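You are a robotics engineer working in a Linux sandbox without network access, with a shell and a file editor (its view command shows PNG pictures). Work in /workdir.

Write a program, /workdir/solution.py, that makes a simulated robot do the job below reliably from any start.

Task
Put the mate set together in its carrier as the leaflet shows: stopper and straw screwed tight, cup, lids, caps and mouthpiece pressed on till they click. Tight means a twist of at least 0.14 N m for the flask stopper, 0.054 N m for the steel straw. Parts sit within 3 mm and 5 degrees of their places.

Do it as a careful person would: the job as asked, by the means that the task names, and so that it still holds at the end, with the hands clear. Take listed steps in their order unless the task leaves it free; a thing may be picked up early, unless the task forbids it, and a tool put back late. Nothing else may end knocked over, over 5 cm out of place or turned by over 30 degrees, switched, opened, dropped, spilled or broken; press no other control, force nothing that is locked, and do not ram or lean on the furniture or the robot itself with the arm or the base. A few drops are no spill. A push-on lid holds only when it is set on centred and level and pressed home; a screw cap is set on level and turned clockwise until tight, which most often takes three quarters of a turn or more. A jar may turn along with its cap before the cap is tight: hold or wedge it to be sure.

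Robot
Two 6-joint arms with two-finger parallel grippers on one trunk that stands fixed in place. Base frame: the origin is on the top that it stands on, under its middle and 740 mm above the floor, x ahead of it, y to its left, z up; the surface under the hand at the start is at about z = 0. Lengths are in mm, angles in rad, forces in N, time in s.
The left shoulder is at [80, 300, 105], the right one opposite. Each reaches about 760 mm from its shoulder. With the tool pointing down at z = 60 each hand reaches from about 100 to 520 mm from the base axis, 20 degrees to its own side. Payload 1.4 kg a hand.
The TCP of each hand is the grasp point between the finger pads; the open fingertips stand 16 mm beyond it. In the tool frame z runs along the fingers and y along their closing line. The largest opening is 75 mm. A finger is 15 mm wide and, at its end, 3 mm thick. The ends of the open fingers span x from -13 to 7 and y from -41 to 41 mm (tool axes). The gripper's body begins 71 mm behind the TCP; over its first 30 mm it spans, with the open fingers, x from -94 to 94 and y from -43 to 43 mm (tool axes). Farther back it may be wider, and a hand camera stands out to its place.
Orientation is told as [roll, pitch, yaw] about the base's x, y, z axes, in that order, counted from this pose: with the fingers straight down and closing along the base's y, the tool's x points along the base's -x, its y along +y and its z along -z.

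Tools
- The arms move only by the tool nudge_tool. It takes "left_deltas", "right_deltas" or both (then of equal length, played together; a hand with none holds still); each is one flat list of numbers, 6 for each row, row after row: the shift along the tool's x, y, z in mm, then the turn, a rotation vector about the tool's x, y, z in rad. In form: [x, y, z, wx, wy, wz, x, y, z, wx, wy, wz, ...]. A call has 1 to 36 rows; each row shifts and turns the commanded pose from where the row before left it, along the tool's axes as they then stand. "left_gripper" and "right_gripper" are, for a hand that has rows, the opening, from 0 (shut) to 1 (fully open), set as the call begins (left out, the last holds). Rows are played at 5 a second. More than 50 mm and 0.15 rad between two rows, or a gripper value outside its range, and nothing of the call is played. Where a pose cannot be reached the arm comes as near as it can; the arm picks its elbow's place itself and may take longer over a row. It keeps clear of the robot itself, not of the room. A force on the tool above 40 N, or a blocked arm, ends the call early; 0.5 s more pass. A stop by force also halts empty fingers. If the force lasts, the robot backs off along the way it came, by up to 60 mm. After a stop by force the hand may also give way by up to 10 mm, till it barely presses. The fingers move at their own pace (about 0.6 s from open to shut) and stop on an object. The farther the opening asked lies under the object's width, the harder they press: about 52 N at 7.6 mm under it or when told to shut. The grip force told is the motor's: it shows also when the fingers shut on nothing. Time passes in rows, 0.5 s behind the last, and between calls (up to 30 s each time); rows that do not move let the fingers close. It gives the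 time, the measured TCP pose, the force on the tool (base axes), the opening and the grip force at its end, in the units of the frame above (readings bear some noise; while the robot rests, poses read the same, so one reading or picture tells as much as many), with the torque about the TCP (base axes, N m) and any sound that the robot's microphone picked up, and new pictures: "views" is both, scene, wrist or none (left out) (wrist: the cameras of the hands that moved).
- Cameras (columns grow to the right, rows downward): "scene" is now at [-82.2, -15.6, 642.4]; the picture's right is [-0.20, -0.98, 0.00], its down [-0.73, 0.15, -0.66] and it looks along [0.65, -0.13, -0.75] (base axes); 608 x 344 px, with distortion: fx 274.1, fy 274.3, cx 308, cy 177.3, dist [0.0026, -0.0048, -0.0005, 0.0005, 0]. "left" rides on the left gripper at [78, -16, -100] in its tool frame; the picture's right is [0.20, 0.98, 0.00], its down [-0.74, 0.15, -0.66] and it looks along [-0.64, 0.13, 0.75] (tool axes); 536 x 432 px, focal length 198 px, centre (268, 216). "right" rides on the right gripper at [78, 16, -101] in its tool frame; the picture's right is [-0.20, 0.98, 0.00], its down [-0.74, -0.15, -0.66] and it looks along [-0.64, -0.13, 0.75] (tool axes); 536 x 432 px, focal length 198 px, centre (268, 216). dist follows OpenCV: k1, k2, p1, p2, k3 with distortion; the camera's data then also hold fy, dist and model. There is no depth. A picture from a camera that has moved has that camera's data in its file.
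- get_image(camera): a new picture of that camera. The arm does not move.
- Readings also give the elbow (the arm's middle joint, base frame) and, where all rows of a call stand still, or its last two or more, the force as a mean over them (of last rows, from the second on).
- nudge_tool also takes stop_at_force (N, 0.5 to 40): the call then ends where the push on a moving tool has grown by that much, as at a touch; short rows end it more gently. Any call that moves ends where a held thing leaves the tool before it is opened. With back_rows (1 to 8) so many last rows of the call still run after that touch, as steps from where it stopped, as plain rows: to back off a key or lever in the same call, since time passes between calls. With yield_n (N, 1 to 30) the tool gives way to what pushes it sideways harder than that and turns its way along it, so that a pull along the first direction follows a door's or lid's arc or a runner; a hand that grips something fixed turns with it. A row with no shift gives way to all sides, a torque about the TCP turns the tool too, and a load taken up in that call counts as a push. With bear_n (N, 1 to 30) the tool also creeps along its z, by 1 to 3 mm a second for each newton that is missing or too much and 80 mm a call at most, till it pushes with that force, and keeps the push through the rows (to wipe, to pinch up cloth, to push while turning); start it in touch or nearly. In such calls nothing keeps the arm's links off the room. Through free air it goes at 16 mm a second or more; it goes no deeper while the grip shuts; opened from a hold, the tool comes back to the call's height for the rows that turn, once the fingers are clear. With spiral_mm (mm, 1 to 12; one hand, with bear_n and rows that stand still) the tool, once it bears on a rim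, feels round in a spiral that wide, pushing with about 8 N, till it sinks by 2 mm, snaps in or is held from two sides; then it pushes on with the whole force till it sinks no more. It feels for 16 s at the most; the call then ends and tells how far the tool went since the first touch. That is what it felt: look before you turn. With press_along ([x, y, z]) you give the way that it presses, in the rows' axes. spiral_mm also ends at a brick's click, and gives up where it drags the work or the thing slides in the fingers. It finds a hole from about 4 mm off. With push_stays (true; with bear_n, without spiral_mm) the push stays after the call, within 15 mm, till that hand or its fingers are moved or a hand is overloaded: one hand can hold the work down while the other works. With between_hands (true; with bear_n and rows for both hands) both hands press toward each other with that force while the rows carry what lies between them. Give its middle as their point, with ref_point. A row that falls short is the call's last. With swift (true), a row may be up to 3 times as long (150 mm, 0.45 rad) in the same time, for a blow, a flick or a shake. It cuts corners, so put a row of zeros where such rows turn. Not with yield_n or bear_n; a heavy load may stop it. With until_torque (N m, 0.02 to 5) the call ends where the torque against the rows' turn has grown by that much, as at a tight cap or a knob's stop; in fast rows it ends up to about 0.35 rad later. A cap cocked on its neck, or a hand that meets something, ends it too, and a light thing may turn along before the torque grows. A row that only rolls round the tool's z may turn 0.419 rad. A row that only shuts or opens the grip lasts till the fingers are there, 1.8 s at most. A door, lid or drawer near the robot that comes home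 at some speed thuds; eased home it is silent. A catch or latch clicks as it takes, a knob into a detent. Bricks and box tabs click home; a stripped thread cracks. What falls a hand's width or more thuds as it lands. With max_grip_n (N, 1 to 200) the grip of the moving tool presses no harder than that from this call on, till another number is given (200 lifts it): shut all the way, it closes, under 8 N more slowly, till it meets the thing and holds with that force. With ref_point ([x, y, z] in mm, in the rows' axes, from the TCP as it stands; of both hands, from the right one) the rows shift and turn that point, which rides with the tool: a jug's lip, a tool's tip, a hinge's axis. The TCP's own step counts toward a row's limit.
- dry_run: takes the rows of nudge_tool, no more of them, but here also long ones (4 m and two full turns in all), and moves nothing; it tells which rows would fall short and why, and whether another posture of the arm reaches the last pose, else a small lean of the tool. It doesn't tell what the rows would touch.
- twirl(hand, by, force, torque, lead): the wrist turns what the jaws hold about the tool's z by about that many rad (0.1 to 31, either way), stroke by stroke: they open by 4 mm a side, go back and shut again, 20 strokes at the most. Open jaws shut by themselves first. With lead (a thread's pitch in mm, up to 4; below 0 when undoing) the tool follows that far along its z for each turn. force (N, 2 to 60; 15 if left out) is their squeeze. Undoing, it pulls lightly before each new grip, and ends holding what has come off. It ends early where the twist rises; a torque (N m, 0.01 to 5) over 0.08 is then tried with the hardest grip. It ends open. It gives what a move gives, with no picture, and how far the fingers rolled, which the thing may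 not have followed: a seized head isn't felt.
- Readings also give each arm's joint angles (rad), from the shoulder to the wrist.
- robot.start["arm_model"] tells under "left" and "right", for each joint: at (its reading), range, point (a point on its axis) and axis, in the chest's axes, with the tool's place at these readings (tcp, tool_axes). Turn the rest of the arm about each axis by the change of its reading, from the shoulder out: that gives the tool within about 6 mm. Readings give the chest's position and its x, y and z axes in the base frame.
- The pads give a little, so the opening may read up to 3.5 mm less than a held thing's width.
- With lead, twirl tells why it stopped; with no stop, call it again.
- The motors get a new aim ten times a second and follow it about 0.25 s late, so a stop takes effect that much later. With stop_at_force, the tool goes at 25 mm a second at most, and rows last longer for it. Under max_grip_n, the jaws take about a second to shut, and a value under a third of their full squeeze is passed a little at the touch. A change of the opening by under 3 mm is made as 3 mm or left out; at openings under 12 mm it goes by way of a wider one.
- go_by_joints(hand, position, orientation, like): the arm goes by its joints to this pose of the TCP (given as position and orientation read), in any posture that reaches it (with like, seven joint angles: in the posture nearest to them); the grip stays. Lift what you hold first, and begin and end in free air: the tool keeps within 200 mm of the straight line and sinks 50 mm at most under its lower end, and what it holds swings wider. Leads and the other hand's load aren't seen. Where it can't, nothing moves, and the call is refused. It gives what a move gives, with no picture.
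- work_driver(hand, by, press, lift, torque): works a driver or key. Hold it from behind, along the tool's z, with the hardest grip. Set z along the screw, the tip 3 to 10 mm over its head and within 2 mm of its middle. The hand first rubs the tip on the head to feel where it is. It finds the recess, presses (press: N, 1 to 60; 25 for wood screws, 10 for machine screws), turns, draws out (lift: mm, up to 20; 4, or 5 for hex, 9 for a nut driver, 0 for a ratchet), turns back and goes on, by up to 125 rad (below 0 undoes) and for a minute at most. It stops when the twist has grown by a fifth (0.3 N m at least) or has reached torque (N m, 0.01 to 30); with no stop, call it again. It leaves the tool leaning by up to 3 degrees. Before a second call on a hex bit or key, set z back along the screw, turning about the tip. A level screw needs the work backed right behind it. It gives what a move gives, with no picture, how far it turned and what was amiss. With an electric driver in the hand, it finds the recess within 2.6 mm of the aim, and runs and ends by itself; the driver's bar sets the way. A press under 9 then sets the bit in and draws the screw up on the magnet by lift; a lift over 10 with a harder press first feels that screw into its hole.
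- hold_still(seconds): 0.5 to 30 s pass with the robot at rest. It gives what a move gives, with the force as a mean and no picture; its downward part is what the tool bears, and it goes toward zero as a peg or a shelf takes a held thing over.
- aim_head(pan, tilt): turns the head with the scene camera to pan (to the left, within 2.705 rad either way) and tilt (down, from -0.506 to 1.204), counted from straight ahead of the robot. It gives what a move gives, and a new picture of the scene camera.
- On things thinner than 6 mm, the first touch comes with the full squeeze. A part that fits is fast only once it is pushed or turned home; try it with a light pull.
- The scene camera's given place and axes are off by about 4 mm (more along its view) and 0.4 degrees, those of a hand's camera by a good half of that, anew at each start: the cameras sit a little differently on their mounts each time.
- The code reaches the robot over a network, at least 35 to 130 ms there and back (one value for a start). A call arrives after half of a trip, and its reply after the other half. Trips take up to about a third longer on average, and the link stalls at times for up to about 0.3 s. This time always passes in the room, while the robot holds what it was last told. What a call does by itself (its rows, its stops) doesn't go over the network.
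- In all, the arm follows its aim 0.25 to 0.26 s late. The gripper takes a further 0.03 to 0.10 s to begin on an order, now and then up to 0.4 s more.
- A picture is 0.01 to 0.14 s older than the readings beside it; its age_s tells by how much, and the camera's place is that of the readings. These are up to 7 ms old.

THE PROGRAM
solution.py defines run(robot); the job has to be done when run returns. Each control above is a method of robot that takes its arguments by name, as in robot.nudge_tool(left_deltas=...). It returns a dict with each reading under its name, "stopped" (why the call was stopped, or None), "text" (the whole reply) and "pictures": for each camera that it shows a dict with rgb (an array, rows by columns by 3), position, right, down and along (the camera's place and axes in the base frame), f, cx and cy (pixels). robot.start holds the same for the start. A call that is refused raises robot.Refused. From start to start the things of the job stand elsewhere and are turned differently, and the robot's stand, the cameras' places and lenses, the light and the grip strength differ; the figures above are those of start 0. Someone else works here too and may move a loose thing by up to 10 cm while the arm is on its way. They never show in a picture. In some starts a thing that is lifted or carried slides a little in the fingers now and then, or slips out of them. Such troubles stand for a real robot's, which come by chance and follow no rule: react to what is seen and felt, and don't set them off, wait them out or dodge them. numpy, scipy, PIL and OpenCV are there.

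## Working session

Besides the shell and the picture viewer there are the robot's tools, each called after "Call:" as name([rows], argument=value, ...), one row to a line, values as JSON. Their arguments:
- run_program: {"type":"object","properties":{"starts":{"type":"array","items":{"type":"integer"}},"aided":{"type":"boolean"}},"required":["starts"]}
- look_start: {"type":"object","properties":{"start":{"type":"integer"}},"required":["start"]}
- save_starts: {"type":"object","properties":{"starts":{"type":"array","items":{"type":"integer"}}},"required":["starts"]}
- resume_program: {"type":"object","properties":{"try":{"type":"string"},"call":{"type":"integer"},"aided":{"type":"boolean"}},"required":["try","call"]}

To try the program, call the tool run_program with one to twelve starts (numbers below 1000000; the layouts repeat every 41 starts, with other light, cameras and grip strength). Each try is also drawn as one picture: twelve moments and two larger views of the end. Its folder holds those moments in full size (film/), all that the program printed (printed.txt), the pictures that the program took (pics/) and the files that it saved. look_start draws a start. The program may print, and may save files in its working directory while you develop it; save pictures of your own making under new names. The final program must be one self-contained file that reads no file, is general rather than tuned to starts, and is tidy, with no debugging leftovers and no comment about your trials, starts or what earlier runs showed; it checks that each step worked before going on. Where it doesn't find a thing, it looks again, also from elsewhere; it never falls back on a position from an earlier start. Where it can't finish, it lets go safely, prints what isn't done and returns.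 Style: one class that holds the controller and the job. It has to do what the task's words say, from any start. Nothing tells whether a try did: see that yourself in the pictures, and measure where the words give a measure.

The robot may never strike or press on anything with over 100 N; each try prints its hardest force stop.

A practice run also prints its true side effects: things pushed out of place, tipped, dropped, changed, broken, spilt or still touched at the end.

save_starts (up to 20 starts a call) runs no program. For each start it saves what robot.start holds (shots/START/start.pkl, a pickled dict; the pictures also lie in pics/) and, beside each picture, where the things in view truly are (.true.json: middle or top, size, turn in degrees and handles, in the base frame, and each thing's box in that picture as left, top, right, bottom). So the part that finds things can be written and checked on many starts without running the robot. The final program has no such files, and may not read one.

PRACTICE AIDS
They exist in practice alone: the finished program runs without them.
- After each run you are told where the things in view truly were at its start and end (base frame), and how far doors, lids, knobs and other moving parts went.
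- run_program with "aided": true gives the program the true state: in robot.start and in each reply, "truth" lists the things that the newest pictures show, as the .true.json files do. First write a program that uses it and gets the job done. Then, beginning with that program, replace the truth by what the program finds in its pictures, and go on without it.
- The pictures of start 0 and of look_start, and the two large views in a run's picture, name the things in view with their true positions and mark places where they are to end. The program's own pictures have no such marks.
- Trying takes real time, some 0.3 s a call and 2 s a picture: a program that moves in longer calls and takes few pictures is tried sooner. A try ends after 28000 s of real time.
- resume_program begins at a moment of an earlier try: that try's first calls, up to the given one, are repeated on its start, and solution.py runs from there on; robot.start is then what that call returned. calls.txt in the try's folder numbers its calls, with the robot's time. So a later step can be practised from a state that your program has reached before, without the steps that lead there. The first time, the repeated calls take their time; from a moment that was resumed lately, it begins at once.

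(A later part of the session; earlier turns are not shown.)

View /workdir/v/a.png

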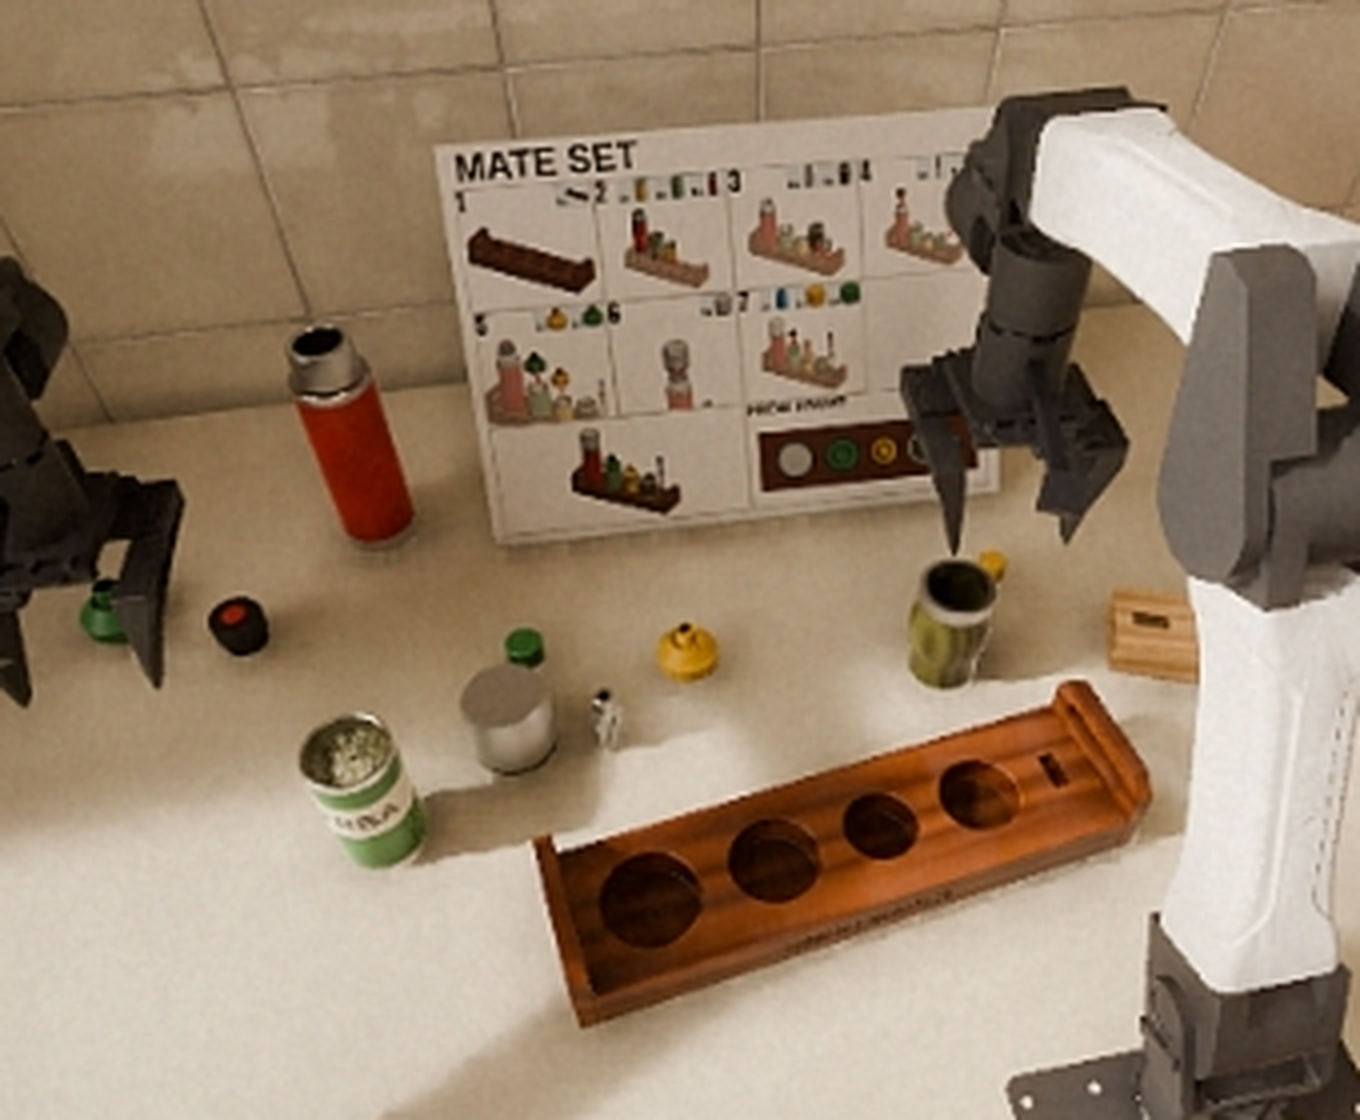

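View /workdir/v/b.png

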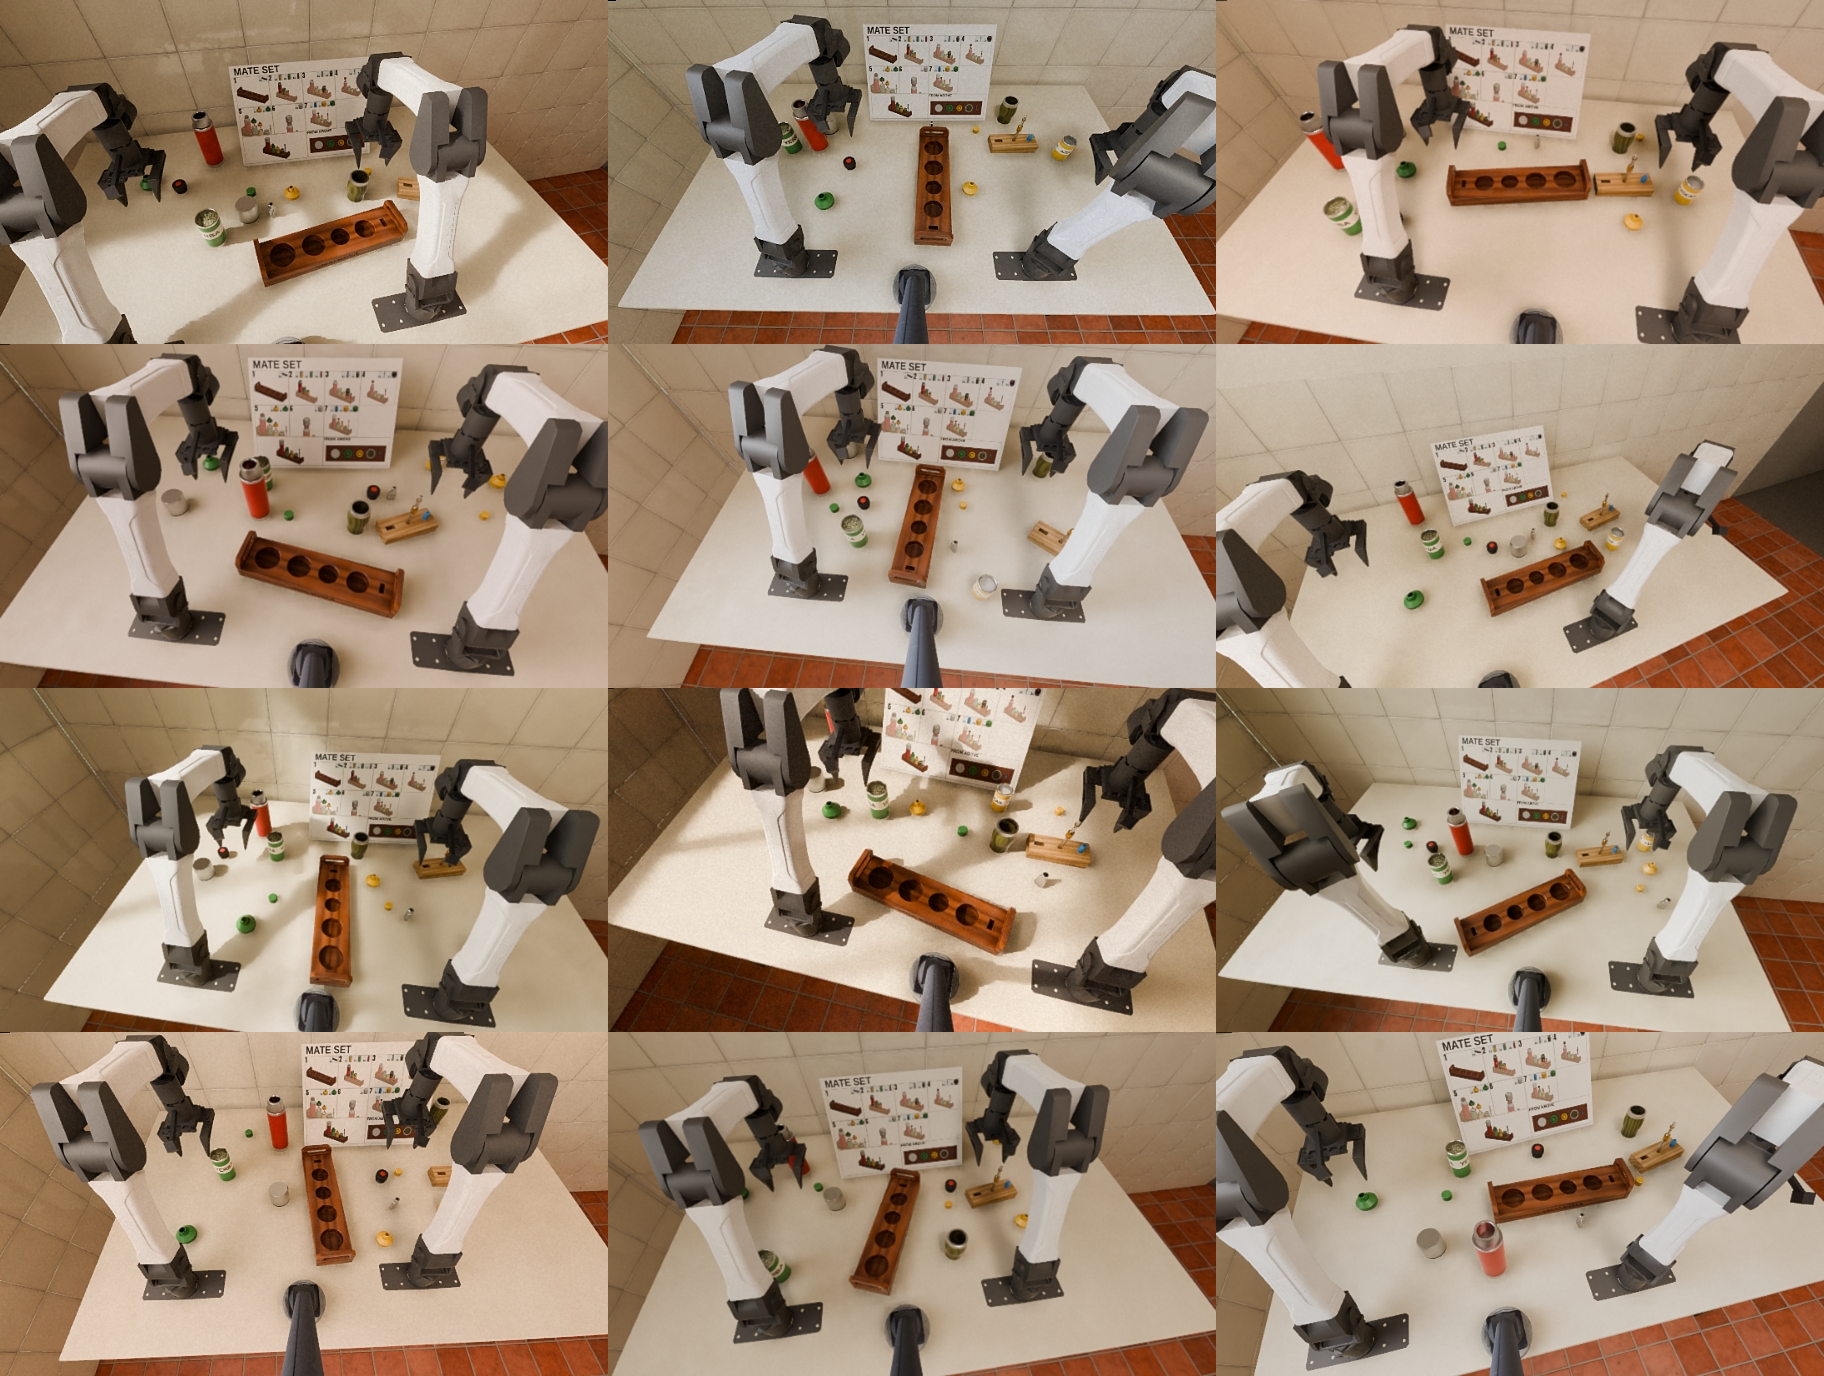

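```bash
cd /workdir; cat > tab.py <<'E'
import json,pickle,numpy as np
T={}
for s in range(43):
    d={}
    for c in ['scene','left','right']:
        for t in json.load(open(f'shots/{s}/pics/000_{c}.true.json'))['things']: d[t['name']]=t
    T[s]=d
names=list(T[0])
print(names)
for s in T:
    print(s,' '.join('%4d,%4d'%tuple(T[s][n]['centre'][:2]) if n in T[s] else '   ----  ' for n in names), T[s]['mate carrier']['yaw'],T[s]['straw holder']['yaw'])
for n in names:
    c=np.array([T[s][n]['centre'] for s in T if n in T[s]]);print(n,c.min(0),c.max(0),{tuple(T[s][n]['size']) for s in T if n in T[s]})
for s in range(0,43):
    d=pickle.load(open(f'shots/{s}/start.pkl','rb'));p=d['pictures']
    print(s,d['left_position'],d['left_orientation'],d['right_position'],d['right_orientation'],p['scene']['position'],p['scene']['f'],p['left']['f'],p['right']['f'],d['head pan, tilt'])
E
python3 tab.py
```

```text
['mate carrier', 'red flask', 'yerba tin', 'sugar tin', 'wooden mate cup', 'straw filter', 'flask stopper', 'steel flask cup', 'green pouring lid', 'green spout cap', 'yellow pouring lid', 'yellow spout cap', 'steel straw', 'blue mouthpiece', 'straw holder', 'leaflet']
0  239,-145  608, 150  319, 141  524,-549  383,-258  364, -11  505, 247  377,  55  543, 339  451,  42  421, -75  463,-324  353,-457  334,-503  353,-457  652,-155 -82.0 -22.0
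1  290, -52  443, 326  436, 413  413,-471  583,-323  515, -51  363, 211  531, 311  232, 263    ----    278,-162  523,-211  455,-323  456,-373  455,-323  667, -40 178.0 2.0
2  359,  87  374, 616  186, 478  386,-353  554,-199  523,  55  216, 382  519, 513  374, 417  509, 163  290,-212  604,-263  403,-193  409,-243  403,-193  670, 147 101.0 7.0
3  198,   5  377, 179  476, 186  607,-330  354, -86  461,-186  469,-135  373, 413  547, 366  371,  97  551,-508  421,-437  361,-218  380,-264  361,-218  663,  26 -101.0 23.0
4  261,  22  372, 352  201, 195   80,-147  508,-373  192, -76  320, 202  546, 302  414, 223  300, 292  419, -91  344,-106  229,-367    ----    229,-367  607, -23 174.0 -36.0
5  242,-209  640, 147  460,  92  284,-488  463,-334  411,-241  408, -90  377,-175  306, 169  472, -16  348,-318  589,-457  412,-519  421,-568  412,-519    ----   93.0 10.0
6  249, -21  574, 253  466, 183    ----    510, -98  274,-235  447, 371  363, 405  197, 217  291, 161  391,-145  305,-187  470,-366    ----    470,-366  668,-121 1.0 14.0
7  166,  44  639, 426  409, 235  506, -93  373,-105  280,-209  414, 600  469, 453  379, 368  394,  -4  442, 132  528,-263  383,-252  383,-302  383,-252  672,  74 -102.0 0.0
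8  203,  35  422, 260  304, 301  504,-372  445, -45  264,-374  418, 380  395, 154  529, 511  428, 476  401,-368  323,-323  437,-205  448,-253  437,-205    ----   123.0 13.0
9  279, -69  533,  65  408, 236    ----    636,-511  263,-274  371,-259  311,  64  196, 320  593, 181  160,-226  393,-321  365,-495  364,-545  365,-495  615,-228 4.0 -1.0
10  271,  17  546, 304  180, 316  606,-416  181,-149    ----    402,-187  394, 181  468, 491  464, 242  245,-370  336,-167  356,-307  364,-356  356,-307  594, -39 -20.0 9.0
11  314,-202  155,   1  463,  44  309,-669  502,-494  217,-229  477,-185  237, 137  408, 303  381,  93    ----    308,-436  382,-523  394,-572  382,-523    ----   -90.0 13.0
12  213,-226  424,  34  259,  23  370,-109  239,-468  398,-171  447, 265  531, 173  415, 168  349,  54  474,-197  499,-394  388,-492  383,-542  388,-492    ----   75.0 -6.0
13  262,-106  218, 199  380, 206  525,-360  493,-151  377, -20  390, 326  507, 133  517, 392  534, 225  490,  -6  405,-454  426,-293  424,-339  426,-289  670,   4 86.0 -2.0
14  257,  10  428, 316  302, 343    ----    542,-443  406,-416  496, 161  296, 236  246, 485  454, 235  491,-155  201,-249  475,-280  488,-329  475,-280  661,  19 -7.0 14.0
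15  291,  29  453,  94  468, 398  633,-425  513,-320  259,-337  405, 295  426, -69  259, 330  475, 195  526, -27  504,-427  401,-297  415,-345  402,-297  681,  35 -82.0 15.0
16  202,  40  418, 436  198, 602  288,-281  381,   5  570,-201  450, 128  242, 508  412, 534  372, 263  513,-153  459,-245  348,-122  343,-172  348,-122  609, 161 -87.0 -5.0
17  205, -50  340,  28  412, 397  231,-493  172,-339  372,-553  373,-153  342,-307  408, 240  455,  90  345,-492  540,-516  466,-366  474,-416  466,-366    ----   84.0 9.0
18  309,   3  247, 164  522, 467  422,-354  405, 243  474,-293    ----    263, 378  439, 376  306, 487  260,-167    ----    405,-200  411,-250  405,-200  623,   6 -162.0 7.0
19  217,-138  559, 242  447, 207  216,-449  607,-403  450,-120  219, 346  363, 108  243, 245  519,-111  626,-527  368,-426  469,-334  476,-384  469,-334    ----   88.0 7.0
20  328,-151  606, 134  307, 100  232,-461  364,-414  369,-567  442, -96  443, 187  468,  70  567, 265  644,-515  487,-337  442,-454  442,-504  442,-454    ----   86.0 0.0
21  197,  21  569, 506  457, 134  385,-324  469, -37  304,-235  429, 521  335, 300  502, 378  279, 402  379, 141  479,-347  373,-135  381,-185  372,-135  673, 164 -104.0 10.0
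22  269,  65  340, 385  536, 374  493,-408  421, -37  421,  29  385, 513  448, 137  679, 468  404, 230  347,-253  201,-175  464,-201  440,-245  464,-201  666,  48 -103.0 -29.0
23  212,-311  514,-140  500, 179  398,-463  346,-225  548,-611  344,-348  352,-117  521,  46  272, -83  540,-720  465,-558  479,-420  480,-470  479,-420    ----   -86.0 1.0
24  261, -81  610, 137  418,  61  209,-522  418,-491  518,-463  376, 197  464,-143  495, -44  401, -61  544,-578  346,-312  468,-326  451,-373  468,-326    ----   99.0 -20.0
25  271, -66  645, 270  601, 431  554,-505  420, -87  398,-480  395,  -1  239, 191  497, 426  348, 288  440,-202  536,-406  421,-374  436,-422  421,-374  632, -63 100.0 17.0
26  247,  91  284, 529  504, 409  139, -76  289,-407  244,-152  421, 308  427, 101  264, 395  341, 170  176,-209  472, -53  348,-267  349,-317  348,-267  620,  47 -92.0 1.0
27  304,  -3  540, 286  174, 189  440,-455  502,-321  217,-207  369, 312  293, 218  221, 473  295, 350  298,-307  272,-394  390,-241  387,-291  390,-241  616, -14 151.0 -4.0
28  204, -47  581, 219  393, 365  439,-466  240,-382  379,  19  252, 299  448,  65  551, 372  397, 261  471,-110  526,-355  421,-335  415,-385  421,-335  642, -66 78.0 -7.0
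29  254,-211  354, 269  375, 131  355,-508  509,-582  382,-120  370, -60  574, 236  189, 251  332,  31  437,-304  222,-553  355,-330  352,-380  355,-330  614,-108 -90.0 -3.0
30  187,  80  360, 247  600, 530  344,  59  389,-327  269,-183  434, -20  458, 338  336, 400  280, 192  523,-196  360, -19  434,-169  424,-218  434,-169  625,  78 -86.0 -12.0
31  247,  44  289, 174  647, 241  390,-535  306, -85  628,-372  430, 216  446, -92  456, 393  491, 180  250,-338  312,-407  443,-335  426,-382  443,-335  659,-101 -171.0 -21.0
32  251,-238  340, 117  417, -41  444,-648  394,-285  213,-503  481,  85  458,-176  498, 183  430,  29  477,-294  346,-494  447,-447  433,-495  447,-447    ----   99.0 -17.0
33  221,   7  353, -24  456, 203  573,-404  554,-567  342,-111  371, 438  483,  42  683, 236  387, 253  410,-121  284,-362  405,-391  400,-441  405,-391  666, -45 85.0 -6.0
34  252,-196  468, 351  215, 244  402,-514  372,-124  451,-215  506, -21  312,  57  545, 184  422,  46  523,-485  680,-495  381,-351  365,-398  381,-351  661,-151 89.0 -20.0
35  321, -13  413, 225  300, 249  236,-317  639,-307    ----      ----    395, 325    ----    529, 377  324,-450  569,-287  463,-300  464,-350  463,-300  640,  15 31.0 1.0
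36  165,  38  129, 390  513, 620  449,-336  409, 186  477, -24  299,  98  308, 674  351, 347  459, 373  450,-191  391,  67  340,-121  322,-167  340,-121  617, 164 93.0 -21.0
37  223,  94  266, 436  512, 510  480,-428  256,-274  419, 148  410, 287  509, 292  371, 526  651, 387  413,-243  523,-144  407, -81  412,-131  407, -81  674,  23 -72.0 5.0
38  212,  12  512, 332  302, 382  232,-228  455,-506    ----    334, 277  553, 215  423,  89  378, 400  512, -91  413,-178  407,-295  409,-342  407,-292  664, -86 100.0 2.0
39  236, -34  512, 372  267, 356  481,-425  572,-426  395,-452  342,-163  397,  70  407, 288  326, -24  366,-267  353,-358  305,-491  308,-541  305,-491  597,-146 89.0 4.0
40  284,-135  454, 226  273, 125  550,-464  436, -93  486,-464  365, 232  408, 130  376, 335  442, 417  453,-191  427,-336  303,-468  310,-518  303,-468  667, -60 -86.0 8.0
41  239,-145  608, 150  319, 141  524,-549  383,-258  364, -11  505, 247  377,  55  543, 339  451,  42  421, -75  463,-324  353,-457  334,-503  353,-457  652,-155 -82.0 -22.0
42  290, -52  443, 326  436, 413  413,-471  583,-323  515, -51  363, 211  531, 311  232, 263    ----    278,-162  523,-211  455,-323  456,-373  455,-323  667, -40 178.0 2.0
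mate carrier [ 165. -311.   37.] [359.  94.  37.] {(364.0, 96.0, 74.0)}
red flask [ 129. -140.   31.] [645. 616.  93.] {(58.0, 58.0, 185.0)}
yerba tin [174. -41.  50.] [647. 620.  50.] {(54.0, 54.0, 100.0)}
sugar tin [  80. -669.   39.] [633.  59.  39.] {(44.0, 44.0, 78.0)}
wooden mate cup [ 172. -582.   44.] [639. 243.  44.] {(58.0, 58.0, 88.0)}
straw filter [ 192. -611.   26.] [628. 148.  26.] {(14.0, 23.0, 52.0)}
flask stopper [ 216. -348.   16.] [506. 600.  16.] {(38.0, 38.0, 31.0)}
steel flask cup [ 237. -307.   27.] [574. 674.  27.] {(58.0, 58.0, 53.0)}
green pouring lid [189. -44.  21.] [683. 534.  21.] {(54.0, 54.0, 41.0)}
green spout cap [ 272. -111.    9.] [651. 487.   9.] {(27.0, 26.0, 17.0)}
yellow pouring lid [ 160. -720.   21.] [644. 141.  21.] {(44.0, 44.0, 41.0)}
yellow spout cap [ 201. -558.    9.] [680.  67.   9.] {(22.0, 21.0, 17.0)}
steel straw [ 229. -523.   72.] [479. -81.  72.] {(15.0, 15.0, 128.0)}
blue mouthpiece [ 308. -572.   42.] [ 488. -131.   42.] {(14.0, 14.0, 24.0)}
straw holder [ 229. -523.   20.] [479. -81.  20.] {(60.0, 150.0, 39.0)}
leaflet [ 594. -228.  133.] [681. 164. 133.] {(420.0, 193.0, 265.0)}
0 [397.6, 296.6, 108.6] [-0.003, 0.012, 0.0] [397.1, -296.9, 122.0] [0.007, 0.024, 0.012] [-82.2 -15.6 642.4] 274.1 197.8 197.8 [-0.199, 0.845]
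1 [384.0, 221.7, 142.8] [0.003, 0.028, 0.0] [244.8, -493.4, 123.3] [-0.012, 0.002, -0.003] [-8.910e+01  5.000e-01  6.313e+02] 239.9 197.8 197.8 [0.007, 0.991]
2 [396.8, 297.1, 116.7] [-0.003, 0.012, 0.002] [396.8, -296.5, 121.9] [0.004, 0.024, 0.0] [-84.7  10.9 637.8] 281.7 197.8 197.8 [0.143, 0.904]
3 [395.8, 296.6, 116.6] [-0.005, 0.018, 0.001] [396.7, -296.7, 121.7] [0.007, 0.026, 0.016] [-86.9   6.7 634.3] 281.8 197.8 197.8 [0.093, 0.949]
4 [387.5, 221.1, 122.3] [0.0, 0.012, 0.0] [394.0, -296.7, 125.8] [0.004, 0.031, 0.0] [-92.    6.  628.6] 240.0 197.8 197.8 [0.087, 1.031]
5 [395.1, 296.8, 119.7] [-0.003, 0.019, 0.0] [188.7, -627.5, 121.1] [-0.012, 0.002, -0.003] [-83.6 -27.6 645.6] 231.7 197.8 197.8 [-0.347, 0.805]
6 [398.3, 296.8, 117.3] [-0.004, 0.009, 0.0] [392.5, -296.0, 126.7] [0.009, 0.031, 0.002] [-83.2   9.3 639.5] 238.1 197.8 197.8 [0.12, 0.881]
7 [396.9, 296.4, 129.1] [-0.005, 0.016, 0.0] [392.4, -298.7, 128.3] [-0.007, 0.025, -0.004] [-92.3  16.  623.6] 286.3 197.8 197.8 [0.232, 1.047]
8 [235.4, 496.5, 126.3] [0.017, -0.01, 0.0] [393.2, -297.0, 126.3] [0.003, 0.031, -0.002] [-86.3   7.2 635.2] 229.8 197.8 197.8 [0.098, 0.939]
9 [396.1, 296.6, 124.4] [-0.004, 0.017, 0.0] [398.8, -296.4, 127.8] [0.005, 0.017, 0.0] [-92.2  -3.1 628. ] 239.2 197.8 197.8 [-0.045, 1.038]
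10 [397.3, 296.5, 104.8] [-0.004, 0.014, 0.0] [397.2, -296.8, 122.3] [0.004, 0.022, -0.001] [-88.4  -9.9 633. ] 245.5 197.8 197.8 [-0.138, 0.969]
11 [396.6, 297.1, 123.9] [-0.003, 0.016, 0.0] [160.9, -541.0, 127.6] [-0.01, 0.0, -0.003] [-92.  -15.6 630.1] 280.0 197.8 197.8 [-0.225, 1.009]
12 [394.7, 296.5, 117.2] [-0.005, 0.023, 0.0] [194.3, -526.4, 121.6] [-0.012, 0.007, -0.003] [-90.2 -24.8 635.2] 251.6 197.8 197.8 [-0.342, 0.939]
13 [396.9, 296.5, 128.1] [-0.006, 0.015, -0.002] [397.4, -296.7, 125.6] [0.005, 0.012, 0.0] [-89.8  -7.5 631.1] 270.3 197.8 197.8 [-0.106, 0.995]
14 [386.7, 221.0, 137.0] [0.0, 0.017, 0.0] [396.8, -296.7, 122.5] [0.003, 0.024, -0.005] [-90.    4.9 630.6] 294.5 197.8 197.8 [0.07, 1.002]
15 [396.3, 296.3, 116.8] [-0.005, 0.016, 0.0] [396.4, -296.4, 121.8] [0.007, 0.026, -0.002] [-90.2   3.  630.2] 287.4 197.8 197.8 [0.044, 1.009]
16 [396.6, 296.5, 116.2] [-0.005, 0.014, -0.001] [396.6, -296.5, 121.6] [0.005, 0.026, 0.002] [-92.7  19.6 630.5] 289.4 197.8 197.8 [0.284, 1.004]
17 [398.4, 296.8, 118.0] [-0.003, 0.009, 0.0] [194.3, -626.1, 121.2] [-0.014, 0.005, -0.003] [-88.1 -14.  634.2] 225.2 197.8 197.8 [-0.192, 0.953]
18 [396.0, 296.9, 116.9] [-0.004, 0.017, 0.0] [396.7, -296.6, 121.9] [0.004, 0.028, 0.0] [-89.5  11.8 632.1] 256.9 197.8 197.8 [0.166, 0.981]
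19 [397.7, 296.7, 104.8] [-0.005, 0.01, 0.0] [181.0, -533.3, 121.7] [-0.012, 0.003, -0.003] [-93.9 -17.9 628.8] 253.0 197.8 197.8 [-0.265, 1.028]
20 [396.8, 296.5, 117.4] [-0.003, 0.014, 0.0] [179.1, -532.1, 122.3] [-0.007, 0.005, 0.0] [-88.3  -9.1 632.9] 240.3 197.8 197.8 [-0.126, 0.969]
21 [396.3, 297.1, 116.4] [-0.004, 0.015, 0.0] [397.1, -296.5, 121.5] [0.005, 0.026, 0.0] [-82.4   1.9 639.9] 239.3 197.8 197.8 [0.023, 0.876]
22 [244.1, 490.8, 110.0] [0.002, 0.009, 0.0] [396.9, -296.4, 121.9] [0.003, 0.024, 0.002] [-93.6   2.5 626.7] 241.3 197.8 197.8 [0.037, 1.059]
23 [395.0, 296.5, 116.9] [-0.005, 0.019, 0.0] [189.1, -627.6, 120.8] [-0.012, 0.0, -0.002] [-82.8 -24.1 645. ] 276.8 197.8 197.8 [-0.304, 0.812]
24 [397.3, 296.7, 107.0] [-0.003, 0.014, 0.0] [180.8, -533.2, 121.6] [-0.012, 0.002, -0.002] [-92.2 -23.1 632.2] 267.1 197.8 197.8 [-0.328, 0.979]
25 [397.8, 296.8, 118.4] [-0.004, 0.011, -0.001] [204.4, -520.3, 121.8] [-0.01, 0.003, 0.0] [-83.8   7.7 638.5] 262.8 197.8 197.8 [0.101, 0.894]
26 [398.5, 296.3, 116.5] [-0.003, 0.008, -0.002] [396.3, -296.6, 122.4] [0.003, 0.026, 0.0] [-90.6  10.5 630.6] 275.1 197.8 197.8 [0.15, 1.002]
27 [396.0, 296.7, 120.5] [-0.003, 0.017, 0.0] [396.2, -296.2, 125.5] [0.005, 0.017, 0.002] [-8.570e+01  5.000e-01  6.355e+02] 295.7 197.8 197.8 [0.007, 0.934]
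28 [398.8, 296.9, 123.7] [-0.004, 0.005, 0.002] [232.6, -496.3, 122.6] [-0.009, 0.007, 0.0] [-90.9 -16.6 631.5] 226.9 197.8 197.8 [-0.236, 0.988]
29 [398.1, 298.9, 114.9] [-0.005, 0.026, 0.011] [393.4, -296.8, 125.1] [0.003, 0.031, -0.002] [-101.5  -15.   621.1] 240.8 197.8 197.8 [-0.251, 1.147]
30 [397.1, 296.8, 115.9] [-0.003, 0.021, 0.0] [392.7, -296.6, 124.2] [0.005, 0.038, -0.002] [-82.4  -4.  640.1] 219.8 197.8 197.8 [-0.051, 0.874]
31 [392.2, 296.3, 117.5] [-0.005, 0.032, 0.0] [396.5, -297.1, 122.0] [0.003, 0.026, -0.002] [-93.  -12.7 628.3] 229.2 197.8 197.8 [-0.187, 1.033]
32 [396.8, 296.8, 117.0] [-0.003, 0.016, 0.002] [189.0, -627.6, 121.1] [-0.012, 0.0, -0.004] [-85.8 -21.8 639.5] 245.4 197.8 197.8 [-0.286, 0.881]
33 [397.0, 296.3, 116.8] [-0.003, 0.012, 0.0] [259.2, -477.7, 125.3] [-0.01, -0.019, -0.003] [-81.8   4.6 641. ] 226.4 197.8 197.8 [0.059, 0.862]
34 [387.4, 220.5, 123.5] [-0.003, 0.014, 0.0] [397.5, -296.8, 125.2] [0.004, 0.014, -0.002] [-89.  -10.  632.2] 294.0 197.8 197.8 [-0.14, 0.979]
35 [386.9, 220.8, 135.5] [-0.002, 0.018, 0.0] [397.0, -296.9, 121.8] [0.004, 0.025, -0.003] [-86.6 -15.3 636.4] 269.1 197.8 197.8 [-0.206, 0.923]
36 [398.0, 296.3, 120.0] [-0.005, 0.012, -0.002] [396.6, -296.9, 113.6] [0.003, 0.016, 0.0] [-86.6  11.1 635.3] 235.5 197.8 197.8 [0.15, 0.935]
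37 [294.8, 567.7, 115.9] [0.009, -0.002, 0.005] [397.2, -296.6, 122.1] [0.003, 0.025, -0.002] [-93.4   9.6 627.5] 242.8 197.8 197.8 [0.143, 1.047]
38 [388.3, 220.6, 122.1] [-0.003, 0.012, 0.0] [395.3, -296.8, 126.9] [0.004, 0.025, 0.0] [-86.6  -0.7 634.4] 266.5 197.8 197.8 [-0.01, 0.949]
39 [388.8, 220.1, 116.1] [-0.004, 0.009, -0.002] [188.9, -627.8, 124.1] [-0.021, -0.004, -0.002] [-89.7   0.8 630.7] 233.3 197.8 197.8 [0.01, 1.0]
40 [387.4, 221.2, 125.5] [0.0, 0.014, 0.0] [217.1, -512.3, 122.0] [-0.009, 0.007, 0.0] [-85.3 -11.1 637.1] 272.6 197.8 197.8 [-0.148, 0.913]
41 [397.5, 296.5, 108.5] [-0.004, 0.012, 0.0] [397.0, -296.9, 122.0] [0.005, 0.024, 0.012] [-84.1  -7.8 638.1] 290.7 197.8 197.8 [-0.103, 0.899]
42 [383.8, 221.6, 142.7] [0.003, 0.028, 0.0] [244.8, -493.3, 123.6] [-0.012, 0.002, -0.004] [-86.2   2.3 634.8] 234.8 197.8 197.8 [0.031, 0.942]
```

```bash
cd /workdir; cat > tab2.py <<'E'
exec(open('tab.py').read().split('names=')[0])
for s in T:
    for n,t in T[s].items():
        if t['tilt']!=0 or t['centre'][2]!=T[0][n]['centre'][2] or set(t)-{'name','centre','size','yaw','tilt','foot_top_z','box'}: print(s,t)
for s in range(41):
    h=T[s]['straw holder'];a=np.radians(h['yaw']);R=np.array([[np.cos(a),np.sin(a)],[-np.sin(a),np.cos(a)]])
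    print(s,h['yaw'],[ (np.round(R@(np.array(T[s][n]['centre'][:2])-h['centre'][:2])),T[s][n]['yaw']) for n in ['steel straw','blue mouthpiece'] if n in T[s]], T[s].get('straw filter',{}).get('yaw'), T[s].get('leaflet',{}).get('yaw'))
E
python3 tab2.py;  python3 -c "
from PIL import Image
for k in range(1,4):
  W=Image.new('RGB',(608*3,344*4))
  for i in range(12):
    if 12*k+i<43: W.paste(Image.open(f'shots/{12*k+i}/pics/000_scene.png'),(608*(i%3),344*(i//3)))
  W.save(f'v/b{k}.png')
"
```

```text
13 {'name': 'steel straw', 'centre': [426.0, -293.0, 72.0], 'size': [15.0, 15.0, 128.0], 'yaw': -91.0, 'tilt': 4, 'foot_top_z': [8.0, 136.0], 'box': [269, 169, 288, 248]}
24 {'name': 'red flask', 'centre': [610.0, 137.0, 31.0], 'size': [58.0, 58.0, 185.0], 'yaw': -112.0, 'tilt': 92, 'foot_top_z': [-13.0, 74.0]}
38 {'name': 'steel straw', 'centre': [407.0, -295.0, 72.0], 'size': [15.0, 15.0, 128.0], 'yaw': -88.0, 'tilt': 3, 'foot_top_z': [8.0, 136.0], 'box': [261, 150, 279, 232]}
0 -22.0 [(array([0., 0.]), -112.0), (array([ -0., -50.]), -112.0)] 33.0 -92.0
1 2.0 [(array([0., 0.]), -88.0), (array([ -1., -50.]), -88.0)] 78.0 -89.0
2 7.0 [(array([0., 0.]), -83.0), (array([ -0., -50.]), -83.0)] -117.0 -91.0
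3 23.0 [(array([0., 0.]), -67.0), (array([ -0., -50.]), -67.0)] -174.0 -85.0
4 -36.0 [(array([0., 0.]), -126.0)] -49.0 -92.0
5 10.0 [(array([0., 0.]), -80.0), (array([  0., -50.]), -80.0)] 104.0 None
6 14.0 [(array([0., 0.]), -76.0)] -99.0 -87.0
7 0.0 [(array([0., 0.]), -90.0), (array([  0., -50.]), -90.0)] 140.0 -92.0
8 13.0 [(array([0., 0.]), -77.0), (array([ -0., -49.]), -77.0)] 167.0 None
9 -1.0 [(array([0., 0.]), -91.0), (array([ -0., -50.]), -91.0)] -156.0 -90.0
10 9.0 [(array([0., 0.]), -81.0), (array([  0., -50.]), -81.0)] None -89.0
11 13.0 [(array([0., 0.]), -77.0), (array([  1., -50.]), -77.0)] 100.0 None
12 -6.0 [(array([0., 0.]), -96.0), (array([  0., -50.]), -96.0)] 120.0 None
13 -2.0 [(array([ 0., -4.]), -91.0), (array([ -0., -50.]), -92.0)] 65.0 -92.0
14 14.0 [(array([0., 0.]), -76.0), (array([  1., -51.]), -76.0)] 112.0 -90.0
15 15.0 [(array([-1.,  0.]), -74.0), (array([  0., -50.]), -75.0)] 94.0 -90.0
16 -5.0 [(array([0., 0.]), -95.0), (array([ -1., -50.]), -95.0)] 97.0 -91.0
17 9.0 [(array([0., 0.]), -81.0), (array([  0., -51.]), -81.0)] 33.0 None
18 7.0 [(array([0., 0.]), -83.0), (array([ -0., -50.]), -83.0)] 106.0 -87.0
19 7.0 [(array([0., 0.]), -83.0), (array([  1., -50.]), -83.0)] 111.0 None
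20 0.0 [(array([0., 0.]), -90.0), (array([  0., -50.]), -90.0)] 98.0 None
21 10.0 [(array([ 1., -0.]), -80.0), (array([  0., -51.]), -80.0)] -16.0 -91.0
22 -29.0 [(array([0., 0.]), -119.0), (array([  0., -50.]), -119.0)] 73.0 -92.0
23 1.0 [(array([0., 0.]), -89.0), (array([  0., -50.]), -89.0)] 20.0 None
24 -20.0 [(array([0., 0.]), -110.0), (array([  0., -50.]), -110.0)] -177.0 None
25 17.0 [(array([0., 0.]), -73.0), (array([  0., -50.]), -73.0)] 97.0 -100.0
26 1.0 [(array([0., 0.]), -89.0), (array([  0., -50.]), -89.0)] 48.0 -92.0
27 -4.0 [(array([0., 0.]), -94.0), (array([  0., -50.]), -94.0)] -61.0 -91.0
28 -7.0 [(array([0., 0.]), -97.0), (array([  0., -50.]), -97.0)] -103.0 -87.0
29 -3.0 [(array([0., 0.]), -93.0), (array([ -0., -50.]), -93.0)] -98.0 -94.0
30 -12.0 [(array([0., 0.]), -102.0), (array([  0., -50.]), -102.0)] 57.0 -97.0
31 -21.0 [(array([0., 0.]), -111.0), (array([  1., -50.]), -111.0)] 26.0 -89.0
32 -17.0 [(array([0., 0.]), -107.0), (array([  1., -50.]), -107.0)] 11.0 None
33 -6.0 [(array([0., 0.]), -96.0), (array([  0., -50.]), -96.0)] -143.0 -91.0
34 -20.0 [(array([0., 0.]), -110.0), (array([  1., -50.]), -110.0)] 125.0 -91.0
35 1.0 [(array([0., 0.]), -89.0), (array([  0., -50.]), -89.0)] None -95.0
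36 -21.0 [(array([0., 0.]), -111.0), (array([ -0., -49.]), -111.0)] 126.0 -91.0
37 5.0 [(array([0., 0.]), -85.0), (array([  1., -50.]), -85.0)] 61.0 -91.0
38 2.0 [(array([-0., -3.]), -88.0), (array([  0., -50.]), -88.0)] None -93.0
39 4.0 [(array([0., 0.]), -86.0), (array([ -0., -50.]), -86.0)] 46.0 -93.0
40 8.0 [(array([0., 0.]), -82.0), (array([ -0., -50.]), -82.0)] 169.0 -94.0
```

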